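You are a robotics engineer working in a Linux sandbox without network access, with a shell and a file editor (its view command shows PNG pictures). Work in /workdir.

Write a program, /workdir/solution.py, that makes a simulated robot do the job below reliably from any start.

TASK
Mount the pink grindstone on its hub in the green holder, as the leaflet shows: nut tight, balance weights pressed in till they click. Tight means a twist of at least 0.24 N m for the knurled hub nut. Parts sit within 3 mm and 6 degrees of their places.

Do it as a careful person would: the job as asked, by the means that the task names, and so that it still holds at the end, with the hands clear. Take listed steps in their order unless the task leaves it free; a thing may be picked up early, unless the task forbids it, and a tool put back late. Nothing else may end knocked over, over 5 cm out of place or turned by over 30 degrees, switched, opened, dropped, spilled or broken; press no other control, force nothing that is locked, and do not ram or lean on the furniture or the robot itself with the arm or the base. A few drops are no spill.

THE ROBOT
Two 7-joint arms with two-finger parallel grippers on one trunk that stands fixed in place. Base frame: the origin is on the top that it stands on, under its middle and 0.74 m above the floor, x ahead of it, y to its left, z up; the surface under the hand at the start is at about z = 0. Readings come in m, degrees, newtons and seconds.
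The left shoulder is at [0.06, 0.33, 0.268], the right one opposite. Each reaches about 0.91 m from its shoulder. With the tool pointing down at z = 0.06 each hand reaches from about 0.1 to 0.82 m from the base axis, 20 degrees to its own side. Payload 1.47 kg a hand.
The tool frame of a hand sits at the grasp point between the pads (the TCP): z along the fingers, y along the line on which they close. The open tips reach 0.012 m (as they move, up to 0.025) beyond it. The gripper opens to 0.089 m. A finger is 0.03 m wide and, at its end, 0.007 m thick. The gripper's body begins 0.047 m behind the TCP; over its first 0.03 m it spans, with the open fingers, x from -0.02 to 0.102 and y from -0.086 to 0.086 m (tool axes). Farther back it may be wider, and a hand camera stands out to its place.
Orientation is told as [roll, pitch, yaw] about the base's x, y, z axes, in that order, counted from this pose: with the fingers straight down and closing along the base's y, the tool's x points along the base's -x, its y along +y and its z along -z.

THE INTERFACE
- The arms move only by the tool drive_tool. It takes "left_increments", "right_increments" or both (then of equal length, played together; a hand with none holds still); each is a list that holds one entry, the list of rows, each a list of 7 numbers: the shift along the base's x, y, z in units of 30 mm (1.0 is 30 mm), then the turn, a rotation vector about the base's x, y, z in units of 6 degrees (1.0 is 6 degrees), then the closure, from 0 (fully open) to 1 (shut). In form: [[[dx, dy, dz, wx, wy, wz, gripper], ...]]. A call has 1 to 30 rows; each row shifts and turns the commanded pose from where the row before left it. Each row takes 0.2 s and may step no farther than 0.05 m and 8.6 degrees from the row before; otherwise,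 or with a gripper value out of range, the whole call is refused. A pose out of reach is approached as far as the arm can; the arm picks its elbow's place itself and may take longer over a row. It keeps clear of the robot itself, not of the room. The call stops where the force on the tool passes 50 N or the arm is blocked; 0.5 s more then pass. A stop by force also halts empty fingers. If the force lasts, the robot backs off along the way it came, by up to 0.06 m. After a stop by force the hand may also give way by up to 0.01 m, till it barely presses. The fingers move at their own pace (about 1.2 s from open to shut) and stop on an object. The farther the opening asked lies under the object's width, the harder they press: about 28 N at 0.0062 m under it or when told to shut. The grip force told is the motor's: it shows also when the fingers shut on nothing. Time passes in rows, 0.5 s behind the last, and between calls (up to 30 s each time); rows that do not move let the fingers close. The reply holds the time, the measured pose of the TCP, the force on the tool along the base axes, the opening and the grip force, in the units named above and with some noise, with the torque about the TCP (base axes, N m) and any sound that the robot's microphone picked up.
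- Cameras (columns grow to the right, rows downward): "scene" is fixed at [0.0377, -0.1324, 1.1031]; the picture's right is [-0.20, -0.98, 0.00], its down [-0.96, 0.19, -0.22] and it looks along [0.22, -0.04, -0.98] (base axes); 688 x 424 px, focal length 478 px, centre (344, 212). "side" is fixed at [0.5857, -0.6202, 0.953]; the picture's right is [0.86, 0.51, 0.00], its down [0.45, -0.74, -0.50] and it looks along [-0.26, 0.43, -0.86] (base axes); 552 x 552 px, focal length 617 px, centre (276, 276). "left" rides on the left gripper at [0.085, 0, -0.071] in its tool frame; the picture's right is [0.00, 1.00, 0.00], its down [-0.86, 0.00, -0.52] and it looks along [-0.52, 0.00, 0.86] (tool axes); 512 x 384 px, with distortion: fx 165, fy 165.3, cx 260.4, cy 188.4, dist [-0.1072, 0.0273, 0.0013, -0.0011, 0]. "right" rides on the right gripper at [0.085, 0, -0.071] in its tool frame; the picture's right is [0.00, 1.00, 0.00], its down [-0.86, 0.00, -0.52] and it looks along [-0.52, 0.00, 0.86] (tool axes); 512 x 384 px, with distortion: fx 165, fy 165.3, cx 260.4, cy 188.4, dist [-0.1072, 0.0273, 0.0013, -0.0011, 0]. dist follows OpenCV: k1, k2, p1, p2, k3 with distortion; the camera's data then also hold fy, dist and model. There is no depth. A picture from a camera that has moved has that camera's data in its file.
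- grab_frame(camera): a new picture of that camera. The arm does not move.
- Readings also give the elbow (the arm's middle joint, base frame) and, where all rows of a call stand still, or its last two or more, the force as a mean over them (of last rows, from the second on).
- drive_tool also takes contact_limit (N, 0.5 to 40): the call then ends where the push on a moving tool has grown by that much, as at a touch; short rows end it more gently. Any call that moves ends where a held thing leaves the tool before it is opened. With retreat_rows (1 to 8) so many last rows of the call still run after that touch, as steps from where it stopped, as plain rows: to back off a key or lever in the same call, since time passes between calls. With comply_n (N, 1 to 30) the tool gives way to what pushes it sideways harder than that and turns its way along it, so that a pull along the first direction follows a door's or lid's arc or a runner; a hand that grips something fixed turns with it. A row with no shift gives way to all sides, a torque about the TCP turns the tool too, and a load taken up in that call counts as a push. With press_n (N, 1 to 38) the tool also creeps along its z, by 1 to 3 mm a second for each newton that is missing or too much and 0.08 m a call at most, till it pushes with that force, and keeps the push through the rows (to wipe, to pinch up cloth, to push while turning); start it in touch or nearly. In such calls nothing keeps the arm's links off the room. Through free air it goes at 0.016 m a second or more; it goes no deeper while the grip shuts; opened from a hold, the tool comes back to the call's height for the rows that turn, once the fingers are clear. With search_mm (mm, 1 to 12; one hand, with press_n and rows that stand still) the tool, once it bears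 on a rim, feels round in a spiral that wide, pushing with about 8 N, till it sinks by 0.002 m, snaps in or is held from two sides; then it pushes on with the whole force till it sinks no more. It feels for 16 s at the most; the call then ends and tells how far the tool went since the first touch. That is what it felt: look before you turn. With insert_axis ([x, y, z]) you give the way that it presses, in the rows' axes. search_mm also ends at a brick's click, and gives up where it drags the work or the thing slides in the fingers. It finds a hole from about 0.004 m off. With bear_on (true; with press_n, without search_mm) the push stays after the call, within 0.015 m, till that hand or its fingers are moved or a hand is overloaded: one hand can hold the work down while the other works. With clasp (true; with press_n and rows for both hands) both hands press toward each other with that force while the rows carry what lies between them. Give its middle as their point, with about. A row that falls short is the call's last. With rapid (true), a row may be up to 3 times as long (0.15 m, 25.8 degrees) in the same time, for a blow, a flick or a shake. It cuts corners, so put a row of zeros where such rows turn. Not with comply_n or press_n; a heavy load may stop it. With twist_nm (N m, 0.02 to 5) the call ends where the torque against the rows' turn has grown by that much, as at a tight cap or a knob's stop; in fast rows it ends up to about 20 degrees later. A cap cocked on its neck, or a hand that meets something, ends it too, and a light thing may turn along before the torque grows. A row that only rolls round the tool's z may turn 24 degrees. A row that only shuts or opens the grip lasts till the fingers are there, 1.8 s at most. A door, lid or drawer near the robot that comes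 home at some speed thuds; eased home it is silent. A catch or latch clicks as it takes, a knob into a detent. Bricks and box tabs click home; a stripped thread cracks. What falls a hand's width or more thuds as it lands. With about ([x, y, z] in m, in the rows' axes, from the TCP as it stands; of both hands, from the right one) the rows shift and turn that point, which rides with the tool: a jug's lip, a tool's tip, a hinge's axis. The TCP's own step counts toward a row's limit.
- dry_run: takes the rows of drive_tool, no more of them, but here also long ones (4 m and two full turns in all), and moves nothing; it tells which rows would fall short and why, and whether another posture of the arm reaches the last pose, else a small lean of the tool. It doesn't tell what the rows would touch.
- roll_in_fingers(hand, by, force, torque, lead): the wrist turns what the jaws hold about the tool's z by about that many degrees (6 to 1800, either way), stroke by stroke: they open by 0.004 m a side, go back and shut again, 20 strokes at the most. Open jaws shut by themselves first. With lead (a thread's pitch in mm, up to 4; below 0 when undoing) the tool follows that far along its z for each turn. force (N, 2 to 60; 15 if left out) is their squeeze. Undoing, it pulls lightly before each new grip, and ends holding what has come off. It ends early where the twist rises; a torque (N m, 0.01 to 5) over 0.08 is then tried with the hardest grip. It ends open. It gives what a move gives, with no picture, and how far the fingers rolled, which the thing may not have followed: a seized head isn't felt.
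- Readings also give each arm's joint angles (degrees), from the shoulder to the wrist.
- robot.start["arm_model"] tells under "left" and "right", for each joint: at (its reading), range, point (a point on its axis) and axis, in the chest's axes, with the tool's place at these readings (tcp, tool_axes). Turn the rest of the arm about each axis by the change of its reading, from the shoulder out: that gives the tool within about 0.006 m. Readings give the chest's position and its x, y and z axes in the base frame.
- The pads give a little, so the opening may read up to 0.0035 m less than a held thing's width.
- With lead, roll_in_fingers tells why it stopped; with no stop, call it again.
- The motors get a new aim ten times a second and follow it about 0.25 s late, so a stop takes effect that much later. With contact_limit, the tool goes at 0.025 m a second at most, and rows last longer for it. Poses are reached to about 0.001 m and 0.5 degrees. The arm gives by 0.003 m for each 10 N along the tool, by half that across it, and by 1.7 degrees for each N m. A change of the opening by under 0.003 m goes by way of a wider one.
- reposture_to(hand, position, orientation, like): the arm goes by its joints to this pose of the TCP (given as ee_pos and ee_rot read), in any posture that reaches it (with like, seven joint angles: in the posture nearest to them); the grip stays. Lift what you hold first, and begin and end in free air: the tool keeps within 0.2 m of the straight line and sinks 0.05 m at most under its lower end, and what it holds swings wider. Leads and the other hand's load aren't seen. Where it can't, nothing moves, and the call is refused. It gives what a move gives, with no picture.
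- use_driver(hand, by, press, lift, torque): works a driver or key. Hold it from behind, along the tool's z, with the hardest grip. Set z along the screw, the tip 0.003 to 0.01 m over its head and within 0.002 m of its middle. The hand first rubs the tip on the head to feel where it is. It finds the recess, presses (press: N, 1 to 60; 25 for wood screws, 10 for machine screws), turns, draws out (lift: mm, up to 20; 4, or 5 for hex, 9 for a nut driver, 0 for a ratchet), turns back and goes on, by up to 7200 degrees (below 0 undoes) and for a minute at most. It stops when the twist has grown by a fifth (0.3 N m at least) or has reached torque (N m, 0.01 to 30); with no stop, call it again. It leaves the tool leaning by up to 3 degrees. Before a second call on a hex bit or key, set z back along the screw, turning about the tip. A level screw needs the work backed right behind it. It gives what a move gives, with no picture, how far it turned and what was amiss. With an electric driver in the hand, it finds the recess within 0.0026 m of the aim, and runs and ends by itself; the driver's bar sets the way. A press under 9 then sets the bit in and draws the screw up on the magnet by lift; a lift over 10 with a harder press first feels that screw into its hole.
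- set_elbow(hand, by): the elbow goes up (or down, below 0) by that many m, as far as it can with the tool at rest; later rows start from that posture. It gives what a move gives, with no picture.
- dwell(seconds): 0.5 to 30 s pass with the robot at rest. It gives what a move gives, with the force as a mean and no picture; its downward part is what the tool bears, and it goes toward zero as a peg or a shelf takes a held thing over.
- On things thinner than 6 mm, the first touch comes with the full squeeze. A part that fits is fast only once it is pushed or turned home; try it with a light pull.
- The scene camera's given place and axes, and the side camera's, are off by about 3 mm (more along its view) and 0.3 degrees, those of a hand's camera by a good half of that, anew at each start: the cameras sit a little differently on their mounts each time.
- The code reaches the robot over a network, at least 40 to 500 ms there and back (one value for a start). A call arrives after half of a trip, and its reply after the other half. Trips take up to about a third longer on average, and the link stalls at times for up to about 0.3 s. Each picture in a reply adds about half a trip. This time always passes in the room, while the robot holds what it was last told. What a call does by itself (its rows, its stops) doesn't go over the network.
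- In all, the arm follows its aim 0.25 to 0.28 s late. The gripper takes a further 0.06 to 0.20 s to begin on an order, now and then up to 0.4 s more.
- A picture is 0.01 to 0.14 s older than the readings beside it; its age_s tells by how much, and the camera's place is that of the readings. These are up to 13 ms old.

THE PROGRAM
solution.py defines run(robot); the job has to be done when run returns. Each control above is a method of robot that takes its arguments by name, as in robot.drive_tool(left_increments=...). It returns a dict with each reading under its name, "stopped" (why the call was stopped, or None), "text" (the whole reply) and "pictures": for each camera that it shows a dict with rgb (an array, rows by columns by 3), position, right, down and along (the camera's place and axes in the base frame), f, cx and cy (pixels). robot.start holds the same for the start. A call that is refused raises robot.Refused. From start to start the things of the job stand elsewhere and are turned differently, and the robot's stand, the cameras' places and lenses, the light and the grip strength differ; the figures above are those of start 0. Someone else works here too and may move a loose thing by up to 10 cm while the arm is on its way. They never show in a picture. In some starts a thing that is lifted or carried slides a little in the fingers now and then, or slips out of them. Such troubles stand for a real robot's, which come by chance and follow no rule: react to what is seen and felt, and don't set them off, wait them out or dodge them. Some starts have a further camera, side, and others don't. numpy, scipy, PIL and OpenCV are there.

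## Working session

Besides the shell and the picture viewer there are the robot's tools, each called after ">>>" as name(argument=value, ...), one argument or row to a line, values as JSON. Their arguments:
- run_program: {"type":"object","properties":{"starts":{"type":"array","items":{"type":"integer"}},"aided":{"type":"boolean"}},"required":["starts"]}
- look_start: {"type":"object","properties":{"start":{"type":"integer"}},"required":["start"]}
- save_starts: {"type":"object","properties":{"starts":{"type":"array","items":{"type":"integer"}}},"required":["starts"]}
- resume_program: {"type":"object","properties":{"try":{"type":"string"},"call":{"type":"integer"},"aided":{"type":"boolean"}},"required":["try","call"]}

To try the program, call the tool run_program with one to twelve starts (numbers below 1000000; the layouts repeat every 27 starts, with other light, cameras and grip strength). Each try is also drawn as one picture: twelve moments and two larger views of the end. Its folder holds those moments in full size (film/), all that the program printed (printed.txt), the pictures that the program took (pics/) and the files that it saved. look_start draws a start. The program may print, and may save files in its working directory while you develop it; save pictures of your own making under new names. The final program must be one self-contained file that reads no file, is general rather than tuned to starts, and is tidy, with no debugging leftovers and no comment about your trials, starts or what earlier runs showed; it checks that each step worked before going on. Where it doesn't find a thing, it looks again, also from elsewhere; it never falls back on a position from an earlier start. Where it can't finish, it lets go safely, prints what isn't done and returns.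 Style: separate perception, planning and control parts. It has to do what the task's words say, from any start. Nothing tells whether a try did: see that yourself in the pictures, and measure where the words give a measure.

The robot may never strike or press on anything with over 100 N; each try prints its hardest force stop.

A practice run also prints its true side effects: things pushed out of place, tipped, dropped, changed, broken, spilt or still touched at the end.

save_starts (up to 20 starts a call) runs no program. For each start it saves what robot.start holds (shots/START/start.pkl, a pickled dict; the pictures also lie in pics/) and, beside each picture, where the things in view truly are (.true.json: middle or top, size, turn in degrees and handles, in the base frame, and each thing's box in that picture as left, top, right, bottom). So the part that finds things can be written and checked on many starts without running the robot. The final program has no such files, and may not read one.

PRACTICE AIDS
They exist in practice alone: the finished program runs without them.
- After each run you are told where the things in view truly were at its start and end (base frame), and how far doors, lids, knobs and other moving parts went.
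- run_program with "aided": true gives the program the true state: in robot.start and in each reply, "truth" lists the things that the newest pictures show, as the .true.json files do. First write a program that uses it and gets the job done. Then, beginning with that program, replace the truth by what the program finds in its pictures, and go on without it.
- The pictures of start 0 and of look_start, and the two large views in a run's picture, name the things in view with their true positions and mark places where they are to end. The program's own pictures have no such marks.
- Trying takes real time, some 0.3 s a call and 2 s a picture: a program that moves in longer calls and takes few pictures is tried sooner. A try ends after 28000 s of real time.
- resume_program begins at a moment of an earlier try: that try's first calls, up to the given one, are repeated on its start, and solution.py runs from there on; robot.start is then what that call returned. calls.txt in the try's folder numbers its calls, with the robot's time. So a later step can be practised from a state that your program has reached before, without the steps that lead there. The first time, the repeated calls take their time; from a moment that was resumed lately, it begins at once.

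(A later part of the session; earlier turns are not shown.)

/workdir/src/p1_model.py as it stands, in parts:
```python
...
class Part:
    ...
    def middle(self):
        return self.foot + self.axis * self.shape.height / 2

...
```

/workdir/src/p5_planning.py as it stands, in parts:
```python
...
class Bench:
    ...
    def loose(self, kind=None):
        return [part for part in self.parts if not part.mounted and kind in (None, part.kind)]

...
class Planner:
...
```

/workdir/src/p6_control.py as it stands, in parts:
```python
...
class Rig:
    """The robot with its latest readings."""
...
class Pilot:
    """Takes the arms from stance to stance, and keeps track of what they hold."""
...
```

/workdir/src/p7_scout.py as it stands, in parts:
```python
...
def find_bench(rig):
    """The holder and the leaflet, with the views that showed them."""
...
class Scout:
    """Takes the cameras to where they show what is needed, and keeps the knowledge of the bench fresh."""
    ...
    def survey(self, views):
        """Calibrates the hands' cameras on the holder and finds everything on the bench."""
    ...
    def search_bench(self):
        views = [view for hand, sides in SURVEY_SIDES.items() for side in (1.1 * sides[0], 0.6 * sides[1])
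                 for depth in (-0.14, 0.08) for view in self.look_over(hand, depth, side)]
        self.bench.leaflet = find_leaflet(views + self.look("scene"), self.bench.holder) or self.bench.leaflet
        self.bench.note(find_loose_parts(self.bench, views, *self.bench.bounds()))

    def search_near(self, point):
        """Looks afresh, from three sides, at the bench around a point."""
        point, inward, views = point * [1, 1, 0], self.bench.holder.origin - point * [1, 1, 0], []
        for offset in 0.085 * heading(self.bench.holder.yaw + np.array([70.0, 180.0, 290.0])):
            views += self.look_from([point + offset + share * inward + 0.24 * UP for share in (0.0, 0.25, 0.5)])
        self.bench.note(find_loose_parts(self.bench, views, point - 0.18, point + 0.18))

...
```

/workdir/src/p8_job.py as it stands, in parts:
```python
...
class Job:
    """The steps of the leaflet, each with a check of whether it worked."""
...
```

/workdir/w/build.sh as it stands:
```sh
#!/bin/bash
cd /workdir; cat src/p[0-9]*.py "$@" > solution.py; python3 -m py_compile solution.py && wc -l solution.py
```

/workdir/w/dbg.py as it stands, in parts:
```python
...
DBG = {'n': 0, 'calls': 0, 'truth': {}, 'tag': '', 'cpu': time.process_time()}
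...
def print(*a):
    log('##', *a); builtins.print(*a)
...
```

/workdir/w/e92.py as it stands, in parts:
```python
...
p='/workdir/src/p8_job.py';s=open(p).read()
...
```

```bash
cd /workdir; cat w/off.py; cat src/p4_find.py | sed -n 1,175p
```

```text
import glob,pickle,json,sys,time
exec(''.join(open(f).read() for f in sorted(glob.glob('/workdir/src/p[0-9]*.py'))))
from mont import mont
np.set_printoptions(precision=3,suppress=True,linewidth=200)
LAY=pickle.load(open('/workdir/w/layouts.pkl','rb'))
KIND={'wheel hub':'hub','blue card blotter':'blotter','pink grindstone':'stone','outer flange':'flange','knurled hub nut':'nut','brass balance weight':'weight'}
def rpy(e): return Rotation.from_euler('xyz',e,degrees=True).as_matrix()@TOOL_DOWN
def mkview(c,p,S,ch,bc=None):
    links=np.vstack([MAST]+[ch[h].column for h in HANDS]+[ch[h].links(np.array(S[h+'_joint angles']))[0] for h in HANDS])
    v=View(c,p,links,[(np.array(S[h+'_ee_pos']),rpy(S[h+'_ee_rot']),hand_boxes(S[h+'_gripper_width'],S[h+'_gripper_width'])) for h in HANDS],bc); v.rgb=p['rgb']; return v
def startviews(s):
    S=pickle.load(open(f'/workdir/shots/{s}/start.pkl','rb')); ch={h:Chain(S,h) for h in HANDS}
    return S,[mkview(c,p,S,ch) for c,p in S['pictures'].items()]
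def truepart(t):
    k=KIND[t['name']];c=np.array(t['centre'])
    if t['tilt']>45:
        ax=heading(float(t['yaw'])-90);return Part(k,c-ax*SHAPES[k].height/2,ax)
    return Part(k,np.array([c[0],c[1],t['foot_top_z'][0]]))
def truebench(s):
    l=LAY[s];lf=[t for t in l['T'] if t['name']=='leaflet'][0]
    b=Bench(Place(np.array([*l['H'],0]),l['yaw']),Place(np.array([*lf['centre'][:2],0])-heading(lf['yaw']+90.)*0.0965,lf['yaw']+90),[np.zeros(3),np.array([.06,.33,0]),np.array([.06,-.33,0])])
    b.fixtures['crate']=Place(b.holder.to_base([0.338,-0.41,0]),l['yaw']+3)
    for t in l['T']:
        if t['name'] in KIND: b.parts.append(truepart(t))
        n=t['name'].split()[-1]
        if n in('block','board'): b.fixtures[n]=Place(np.array([*t['centre'][:2],0]),t['yaw'])
        if n=='rest': b.stands.append(spheres(np.array([*t['centre'][:2],0.025])+0.026*heading(YAWS),0.01))
    return b
def yp(R): return round(float(wrap(azimuth(R[:,1])-90))),round(float(np.degrees(np.arctan2(R[2,0],-R[2,2]))))
def loadviews(d,err=True,ids=None):
    V=[]
    try: E=pickle.load(open(d+'/calib.pkl','rb'))
    except FileNotFoundError: E=None
    for f in sorted(glob.glob(d+'/v[0-9]*.pkl')):
        if ids is not None and int(f[-7:-4]) not in ids: continue
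        r=pickle.load(open(f,'rb'));p=r['picture'];p['rgb']=cv2.imdecode(np.frombuffer(p['png'],np.uint8),1)
        v=View(r['camera'],p,r['links'],r['hands'],r['colour']);v.rgb=p['rgb'];v.truth=r['truth'];v.tag=r['tag'];v.id=int(f[-7:-4]);v.rec=r
        if err and E and v.camera in E['errors']: v.remount(E['errors'][v.camera])
        V.append(v)
    return V,E
import os
RUNS=[d for d in sorted(glob.glob('/workdir/runs/01[23]_*')) if os.path.exists(d+'/calib.pkl')]
def trueparts(V):
    P=[]
    for v in V:
        for t in v.truth or []:
            if t['name'] in KIND and all(level_gap(p.middle,np.array(t['centre']))>0.005 or p.kind!=KIND[t['name']] for p in P): P.append(truepart(t))
    return P
def crop(v,c,half=0.04,size=200,parts=(),pts=None):
    px=v.project(c[None])[0];r=half/v.pixel_size(c);k=size/(2*r)
    M=np.array([[k,0,size/2-k*px[0]],[0,k,size/2-k*px[1]]])
    im=cv2.warpAffine(np.clip(v.rgb[...,::-1]*(130/v.bench_colour.mean()),0,255).astype(np.uint8),M,(size,size),flags=cv2.INTER_CUBIC)
    L=[outline(v,p)[0]@p.frame.T+p.foot for p in parts]+([] if pts is None else [pts])
    for P,col in zip(L,((0,255,0),(0,0,255),(255,255,0))*5):
        for q in v.project(P)@M[:,:2].T+M[:,2]:
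            if 0<=q[0]<size-1 and 0<=q[1]<size-1: im[int(q[1]+.5),int(q[0]+.5)]=col
    return im
def label(im,t):
    for i,l in enumerate(t.split('\n')): cv2.putText(im,l,(2,11+12*i),0,0.38,(0,255,255),1)
    return im


LEVEL = np.eye(3)[:2]
LEAST_SUPPORT = {"stone": 0.45, "blotter": 0.5, "flange": 0.42, "hub": 0.33, "nut": 0.4, "weight": 0.45}
SURE_SUPPORT = {"stone": 0.6, "blotter": 0.76, "flange": 0.65, "hub": 0.55, "nut": 0.62, "weight": 0.8}
# How a fallen part may lean on the holder or the stack: its low edge's height, its lean, its distance from their axis.
PROPPED_IN_SOCKET = ((0.036, 22, 0.008), (0.036, 45, -0.005), (0.036, 58, 0.004), (0.036, 71, 0.012),
                     (0.036, 84, 0.019))
PROPPED_ON_PLATE = ((0.004, 33, 0.056), (PLATE_TOP, 49, 0.048), (PLATE_TOP, 65, 0.038))
PROPPED_ON_STONE = ((UPPER_BLOTTER_SEAT, 18, 0.033), (UPPER_BLOTTER_SEAT, 31, 0.026), (UPPER_BLOTTER_SEAT, 43, 0.016))


def best_views(views, point):
    """The hand cameras' views that show a point best."""
    shown = [view for view in views
             if view.camera in HANDS and view.sees(point[None])[0] and unit(view.origin - point)[2] > 0.45]
    return sorted(shown, key=lambda view: view.pixel_size(point) / unit(view.origin - point)[2])[:3]


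def share_in_sight(views, part, count=1):
    """How much of a part so many of the views would show, if it were where it is thought to be."""
    points = part_spheres(part)[::5, :3]
    shares = [in_sight(view, points, part.kind).mean() for view in best_views(views, part.middle)]
    return sorted(shares + [0.0] * count)[-count]


def leaning(part, step, most):
    """The part as it is, and turned about its middle in all directions by whole steps."""
    vectors = sorted(lattice(*[spaced(-most, most, step)] * 2) @ LEVEL, key=np.linalg.norm)
    rotations = turn([vector for vector in vectors if np.linalg.norm(vector) < most + 1])
    return [part.moved(rotation, part.middle - rotation @ part.middle) for rotation in rotations]


def resting_poses(kind, point, lean, step=15.0):
    """A part that rests with a lean and its middle over a point, in directions that lie a step apart."""
    shape = SHAPES[kind]
    axes = turn(lean * heading(np.arange(0.0, 360.0, step if lean % 180 else 360.0))) @ UP
    return [Part(kind, point + shape.rest_height(lean) * UP - shape.height / 2 * axis * [1, 1, 0], axis)
            for axis in axes]


def fit_resting(views, poses, reach):
    """The pose, near the given ones and on their level, that the pictures show; and how clearly."""
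    views = best_views(views, poses[0].middle)
    return fit_part(views, poses, LEVEL, reach, [UP]) if views else (poses[0], 0.0)


def fit_fallen(views, kind, point):
    """The pose of a part that has toppled near a point, or else lies there aslant on something; and how clearly."""
    shape, views = SHAPES[kind], best_views(views, point)
    if shape.toppled:
        step = 7.5 if kind == "hub" else 15.0
        poses = [pose for lean in shape.toppled for pose in resting_poses(kind, point, lean, step)]
        return fit_resting(views, poses, 0.007 + 0.15 * shape.height)
    poses = [pose for height in (0.003, 0.011, 0.019, 0.027)
             for pose in leaning(Part(kind, point * [1, 1, 0] + height * UP), 13, 39) if -0.004 < pose.ground]
    return fit_part(views, poses, np.eye(3), 0.01, LEVEL) if len(views) > 1 else (poses[0], 0.0)


def find_propped(bench, views, kind):
    """A part that leans on the holder or the stack, after a measure of how sure that is; if there is one."""
    origin = bench.holder.origin
    views = best_views(views, origin + COLLAR_TOP * UP)
    props = PROPPED_ON_STONE if bench.stack("stone") else PROPPED_IN_SOCKET if kind == "hub" else PROPPED_ON_PLATE
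    poses = [pose.moved(np.eye(3), aside * heading(azimuth(pose.axis)))
             for height, lean, aside in props for pose in resting_poses(kind, origin + height * UP, lean)]
    part, support = fit_part(views, poses, np.eye(3), 0.01, LEVEL) if len(views) > 1 else (None, 0.0)
    return [(support, part)] if support > 0.8 * SURE_SUPPORT[kind] else []


def find_parts(bench, chart, kind, allowed):
    """The parts of a kind that rest where that is allowed, each after a measure of how sure that is."""
    peaks, found = [], []
    for height, level in bench.levels(kind, chart.points):
        score = np.max([chart.match(name, lift=height) for name in (kind, "lying " + kind) if name in PATTERNS], axis=0)
        peaks += [(point + height * UP, value) for point, value in chart.peaks(np.where(allowed & level, score, -1))]
    for rank, (point, value) in enumerate(sorted(peaks, key=lambda peak: -peak[1])[:14]):
        enough = 1.2 * (SURE_SUPPORT if rank < COUNTS[kind] + 4 else LEAST_SUPPORT)[kind] + 0.05
        sure = [part for sureness, part in found if sureness > enough]
        if len(sure) >= bench.unmounted(kind):
            break
        if any(level_gap(part.middle, point) < part.shape.radius for part in sure):
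            continue
        part, support = fit_resting(chart.views, [Part(kind, point)], 0.009)
        if support < SURE_SUPPORT[kind] or (kind == "blotter" and bench.surveyed):
            fallen, more = fit_fallen(chart.views, kind, point)
            part, support = (fallen, more - 0.04) if more - 0.04 > support else (part, support)
        witnesses = 1 if support > SURE_SUPPORT[kind] else 2
        if support > LEAST_SUPPORT[kind] and share_in_sight(chart.views, part, witnesses) > 0.5:
            found.append((support + 0.3 * value, part))
    return found


def find_fixtures(bench, views):
    chart = Chart(views, *bench.bounds(), 0.003)
    allowed, any_yaw = bench.covers(chart.points, 0.06), np.arange(0.0, 180.0, 6.0)
    yaws = {"crate": bench.holder.yaw + np.array([0, 90]), "block": any_yaw, "board": any_yaw}
    found = {name: chart.best_place(name, yaws[name], allowed) for name in yaws}
    return {name: place for name, (place, score) in found.items() if score > 0.3}


def is_distinct(part, sureness, found, bench):
    """Whether a find is not merely something found already, mounted, fixed, or known to be of another kind."""
    rivals = [known for known in bench.loose() if known.kind != part.kind and sureness < SURE_SUPPORT[part.kind] + 0.1]
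    fixed = [known for known in bench.stack() + bench.phantoms if known.kind == part.kind]
    within = bench.stack("flange") if part.kind == "weight" else []
    return (all(level_gap(part.middle, known.middle) > 0.011 for known in found)
            and all(level_gap(part.middle, known.middle) > known.shape.radius + 0.003 for known in within)
            and all(level_gap(part.middle, known.middle) > max(1.5 * min(part.shape.radius, known.shape.radius), 0.025)
                    for known in rivals)
            and all(np.linalg.norm(part.middle - known.middle) > 0.009 for known in fixed))


def find_loose_parts(bench, views, low, high):
    """The parts that the views show within a rectangle, as many as are still to be mounted."""
    chart = Chart(views, low, high, 0.002)
    allowed, parts = bench.open_at(chart.points), []
    for kind in sorted(COUNTS, key=bench.misses, reverse=True):
        wanted = len(parts) + bench.unmounted(kind)
        found = find_parts(bench, chart, kind, allowed)
        if kind in ("hub", "blotter", "flange") and bench.surveyed and bench.misses(kind):
            found += find_propped(bench, views, kind)
        for sureness, part in sorted(found, key=lambda entry: -entry[0]):
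            if len(parts) < wanted and bench.open_at(part.middle) and is_distinct(part, sureness, parts, bench):
                parts.append(part)
                allowed &= level_gap(chart.points, part.middle) > min(part.shape.radius + 0.004, 0.045)
                for view in views if kind == "stone" else ():
                    view.screens = view.screens + [part]
    return parts


def fit_held(views, part, closing):
    """A part between fingers that close along the given line, after it may have slid down in them."""
    slides = [UP, 0.15 * closing]
    _, unmoved = fit_part(views, [part], 0.2 * np.array(slides), 0.004)
    slid, support = fit_part(views, [part.moved(np.eye(3), -0.006 * UP)], slides, 0.007)
    return (slid, support) if support > unmoved + 0.05 else (part, unmoved)


def fit_stacked(views, kind, origin, heights):
    """The pose of a part on or near the holder's axis: upright at one of the heights, or caught at a slant."""
    fits = [fit_part(views, [Part(kind, origin + height * UP) for height in heights], np.eye(3), 0.008, LEVEL)]
    if fits[0][1] < SURE_SUPPORT[kind]:
        caught = {"hub": COLLAR_TOP, "nut": STUD_TOP}.get(kind, SPIGOT_TOP) - 0.003
        slanted = [pose for height in (caught, caught - 0.008)
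                   for pose in leaning(Part(kind, origin + height * UP), 10, 40 if kind == "blotter" else 30)]
        fits.append(fit_part(views, slanted, np.eye(3), 0.008, LEVEL))
    return max(fits, key=lambda fit: fit[1])


def find_holes(views, flange):
    """The middles of the flange's three holes, and how clearly they show."""
    angles, around = np.arange(0.0, 120.0, 0.5), heading(np.arange(0.0, 360.0, 20.0))
    middles = flange.foot + flange.shape.height * UP + HOLE_CIRCLE * heading(angles[:, None] + [0, 120, 240])
    points = middles[:, :, None] + np.vstack([0.003 * around, 0.0038 * around])
    directions = np.broadcast_to(np.cross(UP, np.tile(around, (2, 1))), points.shape).reshape(-1, 3)
    points, total, count = points.reshape(-1, 3), 0.0, 1.0
    for view in views:
        seen = in_sight(view, points, "flange").reshape(len(angles), -1)
        total += (seen * edge_support(view, *edge_pixels(view, points, directions)).reshape(seen.shape)).sum(axis=1)
        count += seen.sum(axis=1)
    support = ndimage.gaussian_filter1d(total / count, 3, mode="wrap")
    return middles[support.argmax()], support.max() - np.median(support)
```

```bash
cd /workdir; cat src/p3_fit.py; grep -n "def nudgings" -A32 src/p5_planning.py; grep -n "def obstacles" -B2 -A16 src/p5_planning.py; nproc
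```

```text
def pierced(shape, points, eye, nearest):
    """Which lines from points to the eye (part's axes) run through the part, from `nearest` of the way on."""
    rays = eye - points + 1e-12
    closest = -(points * rays)[:, :2].sum(axis=1) / (rays[:, :2] ** 2).sum(axis=1)
    hit = np.zeros(len(points), bool)
    for radius, bottom, top in shape.sections:
        ends = np.sort([(z - points[:, 2]) / rays[:, 2] for z in (bottom + 1e-5, top - 1e-5)], axis=0)
        first, last = np.clip(ends, nearest, 1)
        radii = [level_gap(points + rays * way[:, None], 0) for way in (first, last, np.clip(closest, first, last))]
        hit |= (last > first) & (radii[2] < radius - 1e-4) & (np.maximum(*radii[:2]) > shape.bore + 1e-4)
    return hit


def in_sight(view, points, kind):
    """Which points of a part are hidden neither by the robot nor, well before them, by other parts."""
    seen = view.sees(points)
    for part in view.screens:
        if part.kind != kind or (kind == "weight" and part.mounted):
            local = (np.vstack([points, view.origin]) - part.foot) @ part.frame
            seen &= ~pierced(part.shape, local[:-1], local[-1], 0.06)
    return seen


def outline(view, part):
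    """The part's edges that a view shows, in the part's axes: points and the edges' directions.

    Only steel parts show clear edges within their silhouette.
    """
    shape, frame = part.shape, part.frame
    eye = (view.origin - part.foot) @ frame
    round_sections = shape.sections[1:] if part.kind == "hub" else shape.sections
    points, directions = [], []
    for radius, bottom, top in round_sections + (((shape.bore, 0.0, shape.height),) if shape.bore else ()):
        around = heading(np.linspace(0, 360, int(np.clip(radius * 2500, 20, 90)), endpoint=False))
        for height in (bottom, top):
            points.append(around * radius + height * UP)
            directions.append(np.cross(UP, around) * (-1 if radius == shape.bore else 1) * np.sign(eye[2] - height))
        if level_gap(eye, 0) > radius != shape.bore:
            heights = spaced(bottom, top, 0.002 / max(level_gap(unit(eye), 0), 0.1))[1:-1]
            for side in (-1, 1):
                bearing = azimuth(eye) + side * np.degrees(np.arccos(radius / level_gap(eye, 0)))
                points.append(heading(bearing) * radius + np.outer(heights, UP))
                directions.append(np.tile(side * UP, (len(heights), 1)))
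    points, directions = np.vstack(points), np.vstack(directions)
    shown = ~pierced(shape, points, eye, 0.0 if part.kind in ("hub", "nut") else -1.0)
    shown &= in_sight(view, points @ frame.T + part.foot, part.kind)
    return points[shown], directions[shown]


def edge_pixels(view, points, directions):
    """Where edges lie in the picture, and their normals there."""
    pixels = view.project(points)
    along = unit(view.project(points + 1e-4 * directions) - pixels)
    return pixels, along[:, ::-1] * [-1, 1]


def edge_support(view, pixels, normals):
    """How clearly the picture shows an edge with that normal at each pixel, from 0 to 1."""
    excess = np.maximum(view.contrast(pixels, normals) - view.contrast(pixels, normals[:, ::-1] * [-1, 1]), 0)
    return excess / (excess + 0.05 * (view.sample(pixels).mean(axis=-1) + 0.2))


def seek_edges(view, points, directions, reach):
    """For each model edge, the picture's edge within `reach` pixels: where, normal and weight."""
    pixels, normals = edge_pixels(view, points, directions)
    offsets = np.arange(-reach - 0.25, reach + 0.3, 0.25)
    profile = view.contrast(pixels[:, None] + offsets[:, None] * normals[:, None], normals[:, None])
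    profile = ndimage.gaussian_filter1d(profile, 1.0, axis=1, mode="nearest")
    before, middle, after = profile[:, :-2], profile[:, 1:-1], profile[:, 2:]
    merit = middle * (middle >= before) * (middle > after) * np.exp(-0.5 * (offsets[1:-1] / reach) ** 2)
    best = np.arange(len(pixels)), merit.argmax(axis=1)
    bend = np.maximum(2 * middle[best] - before[best] - after[best], 1e-9)
    offset = offsets[1:-1][best[1]] + 0.125 * np.clip((after[best] - before[best]) / bend, -1, 1)
    found = pixels + offset[:, None] * normals
    return found, normals, edge_support(view, found, normals) * (merit[best] > 0)


def seek_outline(view, points, directions, reach):
    """As seek_edges, but all the edges shift, grow and turn together, which is surer from afar."""
    pixels, normals = edge_pixels(view, points, directions)
    arms, shifts = pixels - pixels.mean(axis=0), lattice(*[spaced(-reach, reach, 1.0)] * 2)
    forms = [pixels + growth * arms + twist * arms[:, ::-1] * [-1, 1]
             for growth, twist in lattice(spaced(-0.075, 0.075, 0.025), [-0.03, 0.0, 0.03])]
    scores = np.array([edge_support(view, form + shifts[:, None], normals).mean(axis=1) for form in forms])
    form, shift = np.unravel_index(scores.argmax(), scores.shape)
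    return forms[form] + shifts[shift], normals, np.full(len(pixels), 0.1)


FINE_STAGES = ((seek_edges, 2.0), (seek_edges, 1.25))


def settle(model, spreads, stages):
    """Parameters near zero with which the edges of model(parameters) lie on those of the pictures."""
    spreads = np.append(spreads, 0.5)
    scaled = np.zeros(len(spreads))
    for seek, reach in stages:
        targets = [seek(*edges, reach) for edges in model((scaled * spreads)[:-1])]

        def misses(trial):
            *parameters, swell = trial * spreads
            rows = [(((view.project(points) - found) * normals).sum(axis=1) + swell) * weights
                    for (view, points, _), (found, normals, weights) in zip(model(np.array(parameters)), targets)]
            return np.concatenate(rows + [0.3 * trial * targets[0][2].max()])

        scaled = least_squares(misses, scaled, loss="cauchy", f_scale=0.3, max_nfev=12).x
    return (scaled * spreads)[:-1]


def colour_fits(views, part):
    """A blotter has the outline of both flanges, but it alone is blue."""
    if part.kind not in ("blotter", "flange"):
        return True
    points = (0.023 * heading(np.arange(0.0, 360.0, 15.0)) + part.shape.height * UP) @ part.frame.T + part.foot
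    blue = np.concatenate([likeness(view.sample(view.project(points)), "blue")[in_sight(view, points, part.kind)]
                           for view in views])
    return len(blue) == 0 or (blue.mean() > 0.45) == (part.kind == "blotter")


def fit_part(views, guesses, slides, reach, pivots=()):
    """The pose near one of the guesses whose edges the pictures show best, and how well.

    The part may shift along `slides` (by `reach` along the first two) and turn about `pivots`.
    """
    slides, pivots = np.array(slides), np.reshape(pivots, (-1, 3))
    step = min(view.pixel_size(guesses[0].middle) for view in views)
    shifts = lattice(*[spaced(-reach, reach, step)] * 2) @ slides[:2]

    def edges(part):
        found = [(view, *outline(view, part)) for view in views]
        return [(view, points @ part.frame.T + part.foot, directions @ part.frame.T)
                for view, points, directions in found if len(points) >= 8]

    def support(part, offsets):
        rows = [edge_support(view, view.project(points + offsets[:, None]), edge_pixels(view, points, directions)[1])
                for view, points, directions in edges(part)]
        return np.hstack(rows).mean(axis=1) if rows else np.zeros(len(offsets))

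    scores = np.array([support(guess, shifts) for guess in guesses])
    guess, shift = np.unravel_index(scores.argmax(), scores.shape)
    start = guesses[guess].moved(np.eye(3), shifts[shift])
    shown = edges(start)
    if not shown or not scores.any():
        return guesses[0], 0.0

    def motion(parameters):
        rotation = turn(parameters[len(slides):] @ pivots)
        return rotation, start.middle - rotation @ start.middle + parameters[:len(slides)] @ slides

    def model(parameters):
        rotation, offset = motion(parameters)
        return [(view, points @ rotation.T + offset, directions @ rotation.T) for view, points, directions in shown]

    stages = ((seek_edges, 8.0), (seek_edges, 4.0)) * (start.kind == "stone") + FINE_STAGES
    part = start.moved(*motion(settle(model, [0.003] * len(slides) + [8.0] * len(pivots), stages)))
    return part, float(support(part, np.zeros((1, 3)))[0]) if colour_fits(views, part) else 0.0


def holder_edges(view, holder):
    """The plate's silhouette and the collar's upper edge, in the holder's axes."""
    eye = holder.to_local(view.origin)
    points, directions = [], []
    for outward in heading(np.arange(0.0, 360.0, 90.0)):
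        along = np.cross(UP, outward)
        for half, height in ((PLATE_HALF, PLATE_TOP * (eye @ outward < PLATE_HALF)), (COLLAR_HALF, COLLAR_TOP)):
            points.append(half * (outward + np.outer(np.linspace(-0.8, 0.8, 14), along)) + height * UP)
            directions.append(np.tile(along, (14, 1)))
    points, directions = np.vstack(points), np.vstack(directions)
    shown = view.sees(holder.to_base(points)) & ~pierced(Shape(((0.034, 0.0, COLLAR_TOP),)), points, eye, 0.0)
    return points[shown], directions[shown]


def calibrate(views, holder):
    """The holder's exact place and each hand camera's mounting error, and how well both cameras bear that out."""
    near = [view for view in views if view.camera in HANDS and view.pixel_size(holder.origin) < 0.0022]
    shown = [entry for entry in ((view, *holder_edges(view, holder)) for view in near) if len(entry[1]) > 40]
    if {view.camera for view, _, _ in shown} != set(HANDS):
        return holder, {}, 0.0

    def unpack(parameters):
        place = Place(holder.origin + [*parameters[:2], 0], holder.yaw + parameters[2])
        return place, dict(zip(HANDS, parameters[3:].reshape(2, 6)))

    def model(parameters):
        place, errors = unpack(parameters)
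        for view, _, _ in shown:
            view.remount(errors[view.camera])
        return [(view, place.to_base(points), place.to_base(directions) - place.origin)
                for view, points, directions in shown]

    def support(parameters):
        return min(np.median([edge_support(view, *edge_pixels(view, *edges)).mean()
                              for view, *edges in model(parameters) if view.camera == hand]) for hand in HANDS)

    spreads = [0.01, 0.01, 5.0] + 2 * ([0.002, 0.002, 0.003] + [0.2] * 3)
    best = max((settle(model, spreads, ((seek_outline, reach), (seek_outline, 5.0), (seek_edges, 3.0)) + FINE_STAGES)
                for reach in (5.0, 10.0, 18.0)), key=support)
    return *unpack(best), support(best)
429:    def nudgings(self, part):
430-        """A way on which a hemmed-in part gets more room, and stances from which a fingertip comes down to push it.
431-
432-        The fingertip goes behind the part, or into a ring's bore; failing that, onto it.
433-        """
434-        shape, obstacles = part.shape, self.obstacles([part])
435-        tops = obstacles[:, 2] + obstacles[:, 3]
436-        hemming = obstacles[(tops > part.ground + 0.003) & (tops < 0.25)] * [1, 1, 0, 1]
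437-        ways, higher = NUDGE_WAY * heading(YAWS[::2]), obstacles[tops > part.middle[2]]
438-        room = sum(sphere_gaps(spheres(part.middle * [1, 1, 0] + share * ways, 0.0), hemming) for share in (0.4, 1, 2))
439-        offsets = (0.0, 0.02) if shape.bore > 0.01 else (-FINGER_HALF - max(shape.radius, shape.height / 2), 0.0)
440-        rotations = np.vstack([turn(lean * heading(side)) @ tool_rotation(0.0, side + YAWS[::6]) for lean, side in
441-                               lattice([15, 38, 55], azimuth(ways[room.argmax()]) + spaced(20, 160, 35))])
442-        lowest_edges = -np.sign(rotations[:, 2].round(3)) * [FINGER_HALF, 0.007, tip_depth(0.0)]
443-        tips = np.einsum("nij,nj->ni", rotations, lowest_edges)
444-        for offset, way in itertools.product(offsets, ways[np.argsort(-room)[:7]]):
445-            passed = np.vstack([higher, higher[level_gap(higher[:, :3], part.middle) < 0.12] - np.append(way, 0.0)])
446-            if stances := [replace(stance, cost=stance.cost + 8 * abs(stance.rotation[2, 1])) for hand in HANDS
447-                           for stance in self.stances(hand, part.middle + offset * unit(way) - tips, rotations,
448-                                                      backing(rotations, NUDGE_RISE), hand_boxes(0.0, 0.0), passed)]:
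449-                return way, stances
450-        return None, []
451-
452-    def later_effort(self, part, ways, onward=None):
453-        """The cost of taking up a part in one of the given ways once the stone is on the hub."""
454-        stone = Part("stone", self.bench.holder.origin + STONE_SEAT * UP, mounted=True)
455-        planner = self.supposing(self.bench.loose("stone") + self.bench.stack("stone"), [stone])
456-        plan = planner.picking(part, ways, onward)
457-        return plan[0].cost if plan else np.inf
458-
459-    def handy_places(self, kind, lean, onward=None):
460-        """A part as it would rest with a lean at spots with room all round, and the cost of going on from each."""
461-        spots = self.bench.holder.to_base(lattice(spaced(-0.16, 0.1, 0.02), spaced(-0.3, 0.4, 0.02), [0.0]))
135-                       BENCH_WIDTH[1] + 0.3 - local[..., 1]], axis=0)
136-
137:    def obstacles(self, without=()):
138-        sheet = lattice(spaced(-LEAFLET_WIDTH / 2, LEAFLET_WIDTH / 2, 0.02), spaced(0, LEAFLET_LENGTH, 0.02))
139-        collar = slab_spheres(self.holder, COLLAR_HALF, COLLAR_HALF, COLLAR_TOP, 0.0)
140-        rows = [MAST, spheres(self.leaflet.to_base(leaflet_points(*sheet.T)), 0.014),
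141-                slab_spheres(self.holder, PLATE_HALF, PLATE_HALF, PLATE_TOP, 0.0),
142-                collar[level_gap(collar[:, :3], self.holder.origin) > 0.021],
143-                spheres(self.holder.to_base(lattice([-0.044, 0.044], [-0.044, 0.044], [PLATE_TOP])), 0.007)]
144-        rows += [slab_spheres(place, *FIXTURE_SIZES[name]) for name, place in self.fixtures.items()]
145-        if not self.surveyed:
146-            blanket = lattice(spaced(*BENCH_DEPTH, 0.04), spaced(*BENCH_WIDTH, 0.04), [0.055])
147-            rows.append(spheres(self.holder.to_base(blanket + np.outer(blanket[:, 0] > 0.2, 0.045 * UP)), 0.02))
148-        return np.vstack(rows + self.stands + [part_spheres(part) for part in self.parts if part not in without])
149-
150-
151-@dataclass
152-class Stance:
153-    """A pose of a hand in free air, with the arm's posture there."""
--
309-        return Planner(self.chains, replace(self.bench, parts=parts))
310-
311:    def obstacles(self, without=()):
312-        return np.vstack([self.bench.obstacles(without), self.columns])
313-
314:    def obstacles_round_stack(self):
315-        obstacles = self.obstacles([part for part in self.bench.parts
316-                                    if level_gap(part.middle, self.bench.holder.origin) < 0.03])
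317-        return obstacles[level_gap(obstacles[:, :3], self.bench.holder.origin) > 0.045]
318-
319-    def arm_spheres(self, hand, joints):
320-        """Spheres that hold an arm and its hand in all the given postures."""
321-        chain = self.chains[hand]
322-        tcp, tool, _, _ = chain.forward(joints)
323-        rows = [spheres(tcp + tool @ centre, radius) for centre, radius in (
324-            ([0, 0, -0.01], 0.06), ([0, 0, -0.08], 0.085), ([0, 0, -0.15], 0.06), (CAMERA_IN_TOOL, 0.045))]
325-        return np.vstack(rows + [chain.links(joints).reshape(-1, 4)])
326-
327-    def clearance(self, hand, positions, rotations, joints, boxes, obstacles, held=None):
328-        """For each pose, the least distance of arm, hand and held part from the obstacles."""
329-        centres, halves = boxes.mean(axis=1), (boxes[:, 1] - boxes[:, 0]) / 2
330-        chain = self.chains[hand]
2
```

```bash
cd /workdir; cat w/dbg.py; sed -n '/^def run(/,$p' src/p8_job.py; grep -n "def persist" -A28 src/p8_job.py; grep -n "PATTERNS" -A22 src/p2_perception.py | head -90
```

```text
# ---- development wrapper ----
import pickle, time, traceback, builtins
np.set_printoptions(precision=4, suppress=True, linewidth=220)
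DBG = {'n': 0, 'calls': 0, 'truth': {}, 'tag': '', 'cpu': time.process_time()}
def log(*a):
    with open('log.txt', 'a') as f: builtins.print(*a, file=f)
def print(*a):
    log('##', *a); builtins.print(*a)
_call, _view = Rig.call, Rig.view
def _where():
    return '/'.join(f.name for f in traceback.extract_stack() if f.name not in ('run', '<module>', '_dview', '_where', 'look', '<listcomp>', '<lambda>', '_w', 'main', '_dcall') and 'solution' in f.filename)
def _dcall(self, control, **a):
    cpu = time.process_time() - DBG['cpu']
    if cpu > 3: log('   cpu %.1f' % cpu)
    try:
        r = _call(self, control, **a)
    except self.robot.Refused as e:
        log('   REFUSED', control, a if control != 'drive_tool' else '', str(e)[:300]); raise
    finally: DBG['cpu'] = time.process_time()
    DBG['calls'] += 1
    if control == 'grab_frame':
        DBG['truth'] = r.get('truth')
        return r
    hs = [h for h in HANDS if h + '_increments' in a or a.get('hand') == h]
    if hs: DBG['hs'] = hs
    for h in DBG.get('hs', []):
        log(f"   {r['time_s']:6.1f} {control[:5]} {h[0]}", ' '.join(f'{k}={v}' for k, v in a.items() if not k.endswith('ments') and k not in ('hand', 'position', 'orientation', 'like', 'about', 'insert_axis', 'seconds')),
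              (np.array(r[h + '_ee_pos']) * 1000).round(1), r[h + '_ee_rot'], 'F', r[h + '_contact_force'], 'Mz', r[h + '_moment'][2], 'w', r[h + '_gripper_width'], r[h + '_gripper_force'],
              ('dq%.0f' % np.abs(np.array(a['like']) - r[h + '_joint angles']).max()) if 'like' in a else '', 'STOP ' + r['stopped'][:160] if r['stopped'] else '')
    for l in r['text'].split('\n'):
        if l and not l.startswith(('left_', 'right_', 'chest', 'time_s', 'stopped')) and 'joints allow' not in l: log('      >', l[:250])
    return r
def _dview(self, camera, picture):
    v = _view(self, camera, picture)
    truth = DBG['truth'] if DBG['calls'] else self.robot.start.get('truth')
    v.id = DBG['n']; DBG['n'] += 1; v.truth = truth
    p = {k: x for k, x in picture.items() if k != 'rgb'}; p['png'] = cv2.imencode('.png', picture['rgb'])[1].tobytes()
    p['position'] = v.given_origin; p.update(zip(CAMERA_AXES, v.given_axes))
    tag = DBG['tag'] or _where()
    pickle.dump(dict(camera=camera, picture=p, links=v.links, hands=v.hands, colour=v.bench_colour, error=self.mount_errors.get(camera), truth=truth, tag=tag, time=self.state['time_s']), open(f'v{v.id:03d}.pkl', 'wb'))
    log(f'   view {v.id} {camera} {tag}')
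    return v
Rig.call, Rig.view = _dcall, _dview
KIND = {'wheel hub': 'hub', 'blue card blotter': 'blotter', 'pink grindstone': 'stone', 'outer flange': 'flange', 'knurled hub nut': 'nut', 'brass balance weight': 'weight'}
def truepart(t):
    k = KIND[t['name']]; c = np.array(t['centre'])
    if t['tilt'] > 45:
        ax = heading(float(t['yaw']) - 90); return Part(k, c - ax * SHAPES[k].height / 2, ax)
    return Part(k, np.array([c[0], c[1], t['foot_top_z'][0]]))
def run(robot):
    job, done = None, 0
    try:
        rig = Rig(robot)
        bench, views = find_bench(rig)
        job = Job(Scout(Pilot(rig, Planner(rig.chains, bench))))
        job.scout.survey(views)
        for act, check in job.steps():
            job.persist(act, check)
            print(f"Done: {STEP_NAMES[done]}.")
            done += 1
    except (Trouble, robot.Refused) as trouble:
        print(f"Stopped: {trouble}. Not done: {', '.join(STEP_NAMES[done:])}.")
    finally:
        if job:
            job.stand_clear()
400:    def persist(self, act, check):
401-        """Repeats a step till its check is passed. A part that fell over the holder may be in its place."""
402-        self.bench.barred.clear()
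403-        for _ in range(ATTEMPTS):
404-            try:
405-                act()
406-            except Setback as setback:
407-                print(f"Setback: {setback}.")
408-                part = self.empty_hands()
409-                if part is None:
410-                    continue
411-                if level_gap(part.foot, self.bench.holder.origin) > 0.03:
412-                    self.scout.lose(part)
413-                    continue
414-            if check():
415-                return
416-        raise Trouble(f"{ATTEMPTS} attempts have failed")
417-
418-    def empty_hands(self):
419-        """Sets down what is held; gives the part as it was last held, or None."""
420-        for hand in HANDS:
421-            if self.pilot.held[hand]:
422-                return self.handler.put_down(hand)
423-        return self.bearer.put_back() if self.bearer.stone else None
424-
425-    def stand_clear(self):
426-        self.empty_hands()
427-        for hand in HANDS:
428-            self.pilot.make_way(hand, spheres(self.bench.holder.origin + STUD_TOP * UP, 0.12))
131:PATTERNS = {
132-    "holder": [("green", PLATE_TOP, oblong(0.054, 0.054, 0.014), 1.0),
133-               ("green", PLATE_TOP, oblong(0.07, 0.07, 0.014), -1.0)],
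134-    "leaflet": leaflet_pattern(),
135-    "crate": [("black", 0.1, oblong(0.1, 0.15), 0.5), ("black", 0.02, oblong(0.09, 0.14), 0.5),
136-              ("black", 0.0, oblong(0.13, 0.18, 0.025), -0.2)],
137-    "block": [("wood", 0.014, oblong(0.0625, 0.017), 1.0), ("pink", 0.046, oblong(0.0625, 0.017), 0.25),
138-              ("wood", 0.014, oblong(0.0765, 0.031, 0.01), -0.7)],
139-    "board": [("wood", 0.008, oblong(0.08, 0.03), 1.0), ("blue", 0.022, oblong(0.08, 0.03), 1.0),
140-              ("wood", 0.008, oblong(0.095, 0.045, 0.01), -0.7)],
141-    "stone": [("pink", 0.016, ring(0.055, 0.074), 1.0), ("pink", 0.016, ring(0.077, 0.095), -0.8)],
142-    "blotter": [("blue", 0.002, ring(0.014, 0.028), 1.0), ("blue", 0.002, ring(0.0, 0.011), -0.4),
143-                ("blue", 0.002, ring(0.031, 0.04), -0.8)],
144-    "flange": [("dark", 0.012, ring(0.014, 0.028), 1.0), ("dark", 0.012, ring(0.033, 0.042), -1.0),
145-               ("grey", 0.004, ring(0.0, 0.008), -0.3), ("grey", 0.012, ring(0.014, 0.028), 0.3)],
146-    "hub": [("grey", 0.023, ring(0.014, 0.028), 0.8), ("grey", 0.023, ring(0.0, 0.01), 0.2),
147-            ("grey", 0.023, ring(0.033, 0.042), -1.0)],
148-    "lying hub": [("grey", 0.028, ring(0.0, 0.016), 0.6), ("grey", 0.028, ring(0.042, 0.052), -0.8),
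149-                  ("black", 0.028, ring(0.012, 0.036), 0.8), ("black", 0.028, ring(0.048, 0.058), -0.9)],
150-    "nut": [("grey", 0.019, ring(0.007, 0.0145), 1.0), ("grey", 0.019, ring(0.019, 0.028), -1.5)],
151-    "lying nut": [("grey", 0.022, ring(0.0, 0.009), 0.8), ("grey", 0.022, ring(0.021, 0.03), -0.9)],
152-    "weight": [("brass", 0.021, ring(0.0, 0.005), 0.5), ("brass", 0.011, ring(0.0, 0.005), 0.5),
153-               ("brass", 0.015, ring(0.016, 0.022), -1.0)],
--
200:        for material, height, points, weight in PATTERNS[name]:
201-            cells = np.rint(points @ turn(yaw * UP)[:2, :2].T / self.step).astype(int)
202-            half = np.abs(cells).max()
203-            kernel = np.zeros((2 * half + 1,) * 2, np.float32)
204-            np.add.at(kernel, tuple((cells + half).T), weight / len(cells))
205-            score += cv2.filter2D(self.layer(material, height + lift), -1, kernel, borderType=cv2.BORDER_CONSTANT)
206-        return score
207-
208-    def best_place(self, name, yaws, allowed=True):
209-        """The place where a pattern fits best, and how well."""
210-        best, best_score = None, -np.inf
211-        for yaw in yaws:
212-            score = np.where(allowed, self.match(name, yaw), -1)
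213-            if score.max() > best_score:
214-                best, best_score = Place(self.points.reshape(-1, 3)[score.argmax()], float(yaw)), score.max()
215-        return best, best_score
216-
217-    def peaks(self, score):
218-        """The points where a score is high, each with its value."""
219-        tops = (score >= 0.2) & (score == ndimage.maximum_filter(score, int(0.024 / self.step) | 1))
220-        return zip(self.points[tops], score[tops])
221-
222-
```

```bash
cd /workdir/w; python3 -c "
import cv2,numpy as np
d='/workdir/runs/060_start319/pics/'
ims=[cv2.imread(d+n+'.png') for n in ['005_left','009_left','012_left','016_left','020_left','023_left']]
cv2.imwrite('m319.png',np.vstack([np.hstack(ims[:3]),np.hstack(ims[3:])]))"
```

```text
(no output)
```

View /workdir/w/m319.png

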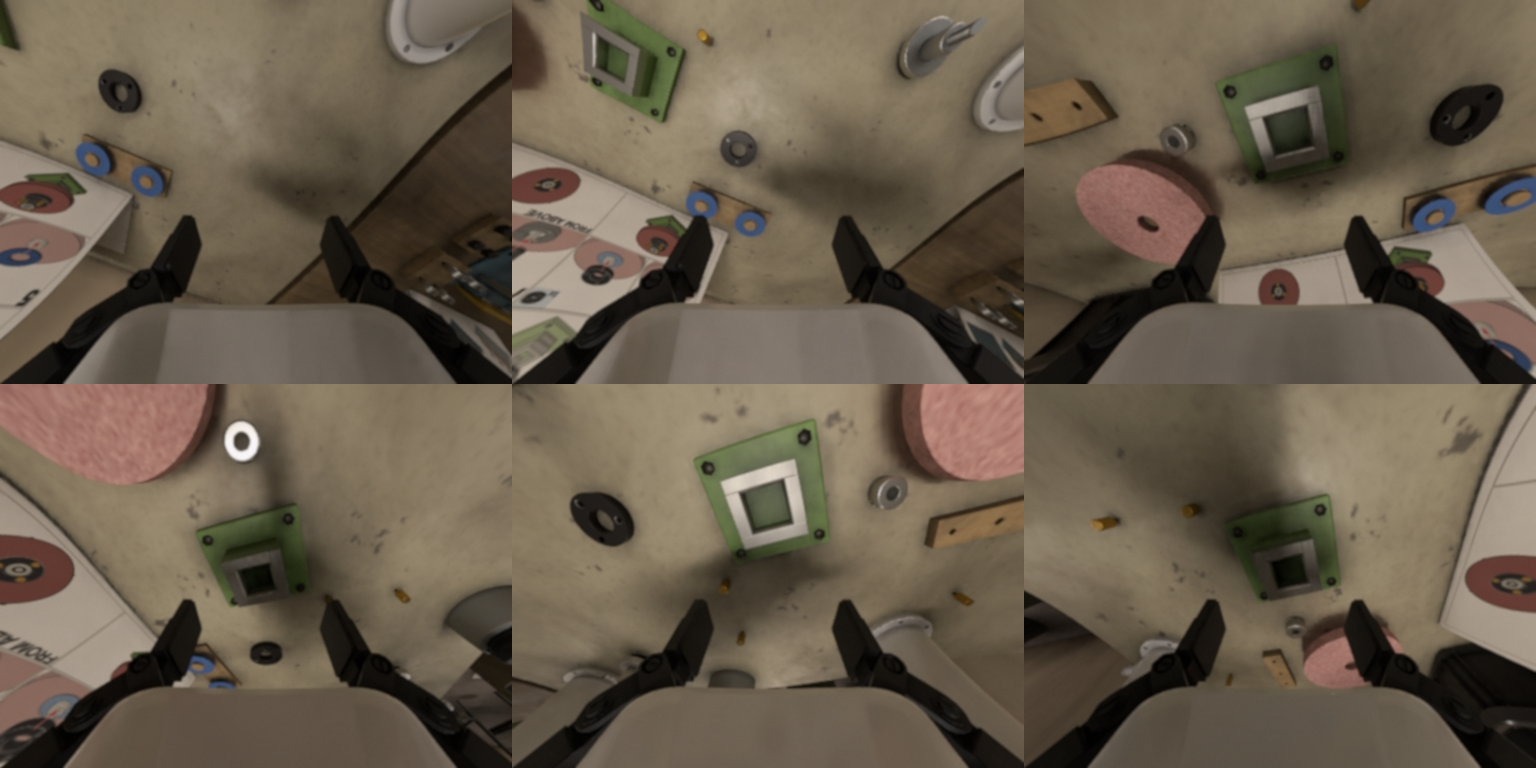

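```bash
cd /workdir; cat > w/t104.py <<'EOF'

_fp = find_parts
def find_parts(bench, chart, kind, allowed):
    found = _fp(bench, chart, kind, allowed)
    print(kind, [(round(s, 2), p.middle.round(3).tolist(), round(float(p.axis[2]), 1)) for s, p in found])
    return found
def run(robot):
    rig = Rig(robot)
    bench, views = find_bench(rig)
    job = Job(Scout(Pilot(rig, Planner(rig.chains, bench))))
    job.scout.survey(views)
    pickle.dump(dict(errors=rig.mount_errors, holder=(bench.holder.origin, bench.holder.yaw), leaflet=(bench.leaflet.origin, bench.leaflet.yaw), posts=bench.posts, fixtures={k: (p.origin, p.yaw) for k, p in bench.fixtures.items()}), open('calib.pkl', 'wb'))
    print('near', DBG['n'])
    job.scout.search_near(bench.loose('hub')[0].middle)
    print('bench', DBG['n'])
    job.scout.search_bench()
EOF
w/build.sh w/dbg.py w/t104.py; grep -n "class Part" -A50 src/p1_model.py; grep -n "def likeness" -B14 -A22 src/p2_perception.py; grep -n "COUNTS =\|FIXTURE_SIZES =\|STAND_HEIGHTS =" -A1 src/*.py
```

```text
2643 solution.py
138:class Part:
139-    """Where a part is believed to be: the middle of its foot and its axis from there.
140-
141-    `span` is its width between the fingers that hold it.
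142-    """
143-    kind: str
144-    foot: np.ndarray
145-    axis: np.ndarray = field(default_factory=UP.copy)
146-    mounted: bool = False
147-    span: float = 0.0
148-
149-    @property
150-    def shape(self):
151-        return SHAPES[self.kind]
152-
153-    @property
154-    def middle(self):
155-        return self.foot + self.axis * self.shape.height / 2
156-
157-    @property
158-    def lean(self):
159-        return np.degrees(np.arctan2(level_gap(self.axis, 0), self.axis[2]))
160-
161-    @property
162-    def lying(self):
163-        return self.lean > 45
164-
165-    @property
166-    def on_stand(self):
167-        return self.lean < 8 and abs(self.foot[2] - STAND_HEIGHTS.get(self.kind, np.inf)) < 0.004
168-
169-    @property
170-    def fallen(self):
171-        return self.lying or (self.kind in STAND_HEIGHTS and not self.on_stand)
172-
173-    @property
174-    def ground(self):
175-        """The height of its lowest point."""
176-        return self.foot[2] - self.shape.rest_height(self.lean)
177-
178-    @property
179-    def frame(self):
180-        """The least rotation that takes the base's z to the part's axis."""
181-        return turn(heading(azimuth(self.axis) + 90) * self.lean)
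182-
183-    def moved(self, rotation, shift):
184-        return replace(self, foot=rotation @ self.foot + shift, axis=rotation @ self.axis)
185-
186-    def flipped(self):
187-        """The part with its two ends swapped."""
188-        return replace(self, foot=self.foot + self.shape.height * self.axis, axis=-self.axis)
87-
88-
89-MATERIALS = {
90-    "green": lambda light, red, yellow: ramp(red, -0.05, -0.14) * ramp(yellow, -0.25, -0.1),
91-    "pink": lambda light, red, yellow: ramp(red, 0.06, 0.16) * ramp(yellow - 0.6 * red, 0.04, -0.03),
92-    "blue": lambda light, red, yellow: ramp(yellow, -0.25, -0.45) * ramp(red, -0.08, -0.16),
93-    "brass": lambda light, red, yellow: ramp(yellow, 0.2, 0.42) * ramp(red, -0.1, -0.02),
94-    "wood": lambda light, red, yellow: ramp(red, 0.03, 0.07) * ramp(yellow - 0.6 * red, 0.0, 0.04),
95-    "grey": lambda light, red, yellow: ramp(yellow, -0.025, -0.09) * ramp(red, -0.2, -0.12),
96-    "dark": lambda light, red, yellow: ramp(light, -0.15, -0.7) * ramp(yellow, 0.02, -0.05),
97-    "black": lambda light, red, yellow: ramp(light, -0.7, -1.2),
98-}
99-
100-
101:def likeness(colours, material):
102-    """How much each colour looks like a material, from 0 to 1."""
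103-    red, green, blue = np.moveaxis(np.log((colours + 0.1) / 1.1), -1, 0)
104-    return MATERIALS[material]((red + green + blue) / 3, red - green, (red + green) / 2 - blue)
105-
106-
107-def ring(inner, outer):
108-    points = lattice(*[spaced(-outer, outer, 0.001)] * 2)
109-    radii = np.linalg.norm(points, axis=1)
110-    return points[(radii >= inner) & (radii <= outer)]
111-
112-
113-def oblong(half_x, half_y, band=1.0):
114-    """Points of a rectangle, or of a band along the inside of its edge."""
115-    points = lattice(spaced(-half_x, half_x, 0.002), spaced(-half_y, half_y, 0.002))
116-    return points[np.any(np.abs(points) >= [half_x - band, half_y - band], axis=1)]
117-
118-
119-def leaflet_pattern():
120-    pattern = [("grey", 0.0, oblong(0.01, 0.2) - [0.015, 0], -0.25)]
121-    across = spaced(-LEAFLET_WIDTH / 2 - 0.04, LEAFLET_WIDTH / 2 + 0.04, 0.002)
122-    inward = LEAFLET_WIDTH / 2 - np.abs(across)
123-    for up, share in ((0.012, 0.3), (0.08, 0.2), (0.17, 0.25), (0.26, 0.25)):
src/p1_model.py:119:COUNTS = {"stone": 1, "blotter": 2, "flange": 1, "hub": 1, "nut": 1, "weight": 3}
src/p1_model.py:120:STAND_HEIGHTS = {"stone": 0.030, "blotter": 0.020}
src/p1_model.py-121-
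--
src/p5_planning.py:18:FIXTURE_SIZES = {"crate": (0.103, 0.15, 0.103, 0.014), "block": (0.0625, 0.017, 0.011, 0.003),
src/p5_planning.py-19-                 "board": (0.08, 0.03, 0.006, 0.003)}
```

>>> run_program(
  starts=[319],
  aided=true,
)

```text
start 319: the program ran to its end; ended at 157 s after 75 calls; force stops 0; side effects: none; picture: runs/061_start319/film.png
truly, at the start (base frame, m): wheel hub middle [0.118, 0.157, 0.035], turned 64.0 degrees; blue card blotter middle [0.479, 0.085, 0.021], turned -86.0 degrees; pink grindstone middle [0.384, -0.358, 0.038], turned -87.0 degrees; blue card blotter middle [0.486, -0.011, 0.021], turned -86.0 degrees; outer flange middle [0.364, 0.004, 0.006], turned 108.0 degrees; knurled hub nut middle [0.312, -0.29, 0.01], turned -116.0 degrees; brass balance weight middle [0.151, -0.081, 0.012], turned 78.0 degrees; brass balance weight middle [0.143, -0.413, 0.012], turned -55.0 degrees; brass balance weight middle [0.252, -0.098, 0.012], turned 126.0 degrees; wheel rest middle [0.384, -0.358, 0.019], turned -87.0 degrees; blotter board middle [0.483, 0.037, 0.013], turned -86.0 degrees; weight block middle [0.255, -0.41, 0.007], turned -90.0 degrees; black crate middle [0.67, -0.585, 0.052], turned -87.0 degrees; leaflet middle [0.634, -0.148, 0.133], turned -89.0 degrees
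truly, at the end (base frame, m): wheel hub middle [0.118, 0.157, 0.035], turned 64.0 degrees; blue card blotter middle [0.479, 0.085, 0.021], turned -86.0 degrees; pink grindstone middle [0.384, -0.358, 0.038], turned -87.0 degrees; blue card blotter middle [0.486, -0.011, 0.021], turned -86.0 degrees; outer flange middle [0.364, 0.004, 0.006], turned 108.0 degrees; knurled hub nut middle [0.312, -0.29, 0.01], turned -116.0 degrees; brass balance weight middle [0.151, -0.081, 0.012], turned 78.0 degrees; brass balance weight middle [0.143, -0.413, 0.012], turned -55.0 degrees; brass balance weight middle [0.252, -0.098, 0.012], turned 126.0 degrees; wheel rest middle [0.384, -0.358, 0.019], turned -87.0 degrees; leaflet middle [0.634, -0.148, 0.133], turned -89.0 degrees; weight block middle [0.255, -0.41, 0.007], turned -90.0 degrees; blotter board middle [0.483, 0.037, 0.013], turned -86.0 degrees
stone [(np.float32(0.96), [0.384, -0.358, 0.038], 1.0)]
blotter [(np.float32(1.12), [0.479, 0.085, 0.021], 1.0), (np.float32(1.11), [0.486, -0.011, 0.021], 1.0)]
flange [(np.float32(0.9), [0.364, 0.005, 0.006], 1.0)]
hub [(np.float32(0.55), [0.507, -0.006, 0.021], -0.4)]
nut [(np.float32(0.8), [0.312, -0.29, 0.009], 1.0)]
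weight [(np.float32(1.0), [0.142, -0.413, 0.012], 1.0), (np.float32(1.05), [0.252, -0.098, 0.012], 1.0), (np.float32(0.99), [0.152, -0.081, 0.012], 1.0)]
near 16
stone []
blotter [(np.float32(1.15), [0.486, -0.011, 0.021], 1.0), (np.float32(1.14), [0.479, 0.085, 0.021], 1.0)]
flange [(np.float32(0.99), [0.364, 0.004, 0.006], 1.0)]
hub []
nut []
weight []
bench 19
stone [(np.float32(0.95), [0.384, -0.358, 0.038], 1.0)]
blotter [(np.float32(1.15), [0.479, 0.085, 0.021], 1.0), (np.float32(1.15), [0.486, -0.011, 0.021], 1.0)]
flange [(np.float32(0.99), [0.364, 0.004, 0.006], 1.0)]
hub [(np.float32(0.65), [0.118, 0.157, 0.034], 1.0)]
nut [(np.float32(0.81), [0.312, -0.289, 0.009], 1.0)]
weight [(np.float32(1.06), [0.143, -0.413, 0.012], 1.0), (np.float32(0.99), [0.151, -0.081, 0.012], 1.0), (np.float32(0.99), [0.252, -0.098, 0.012], 1.0)]
```

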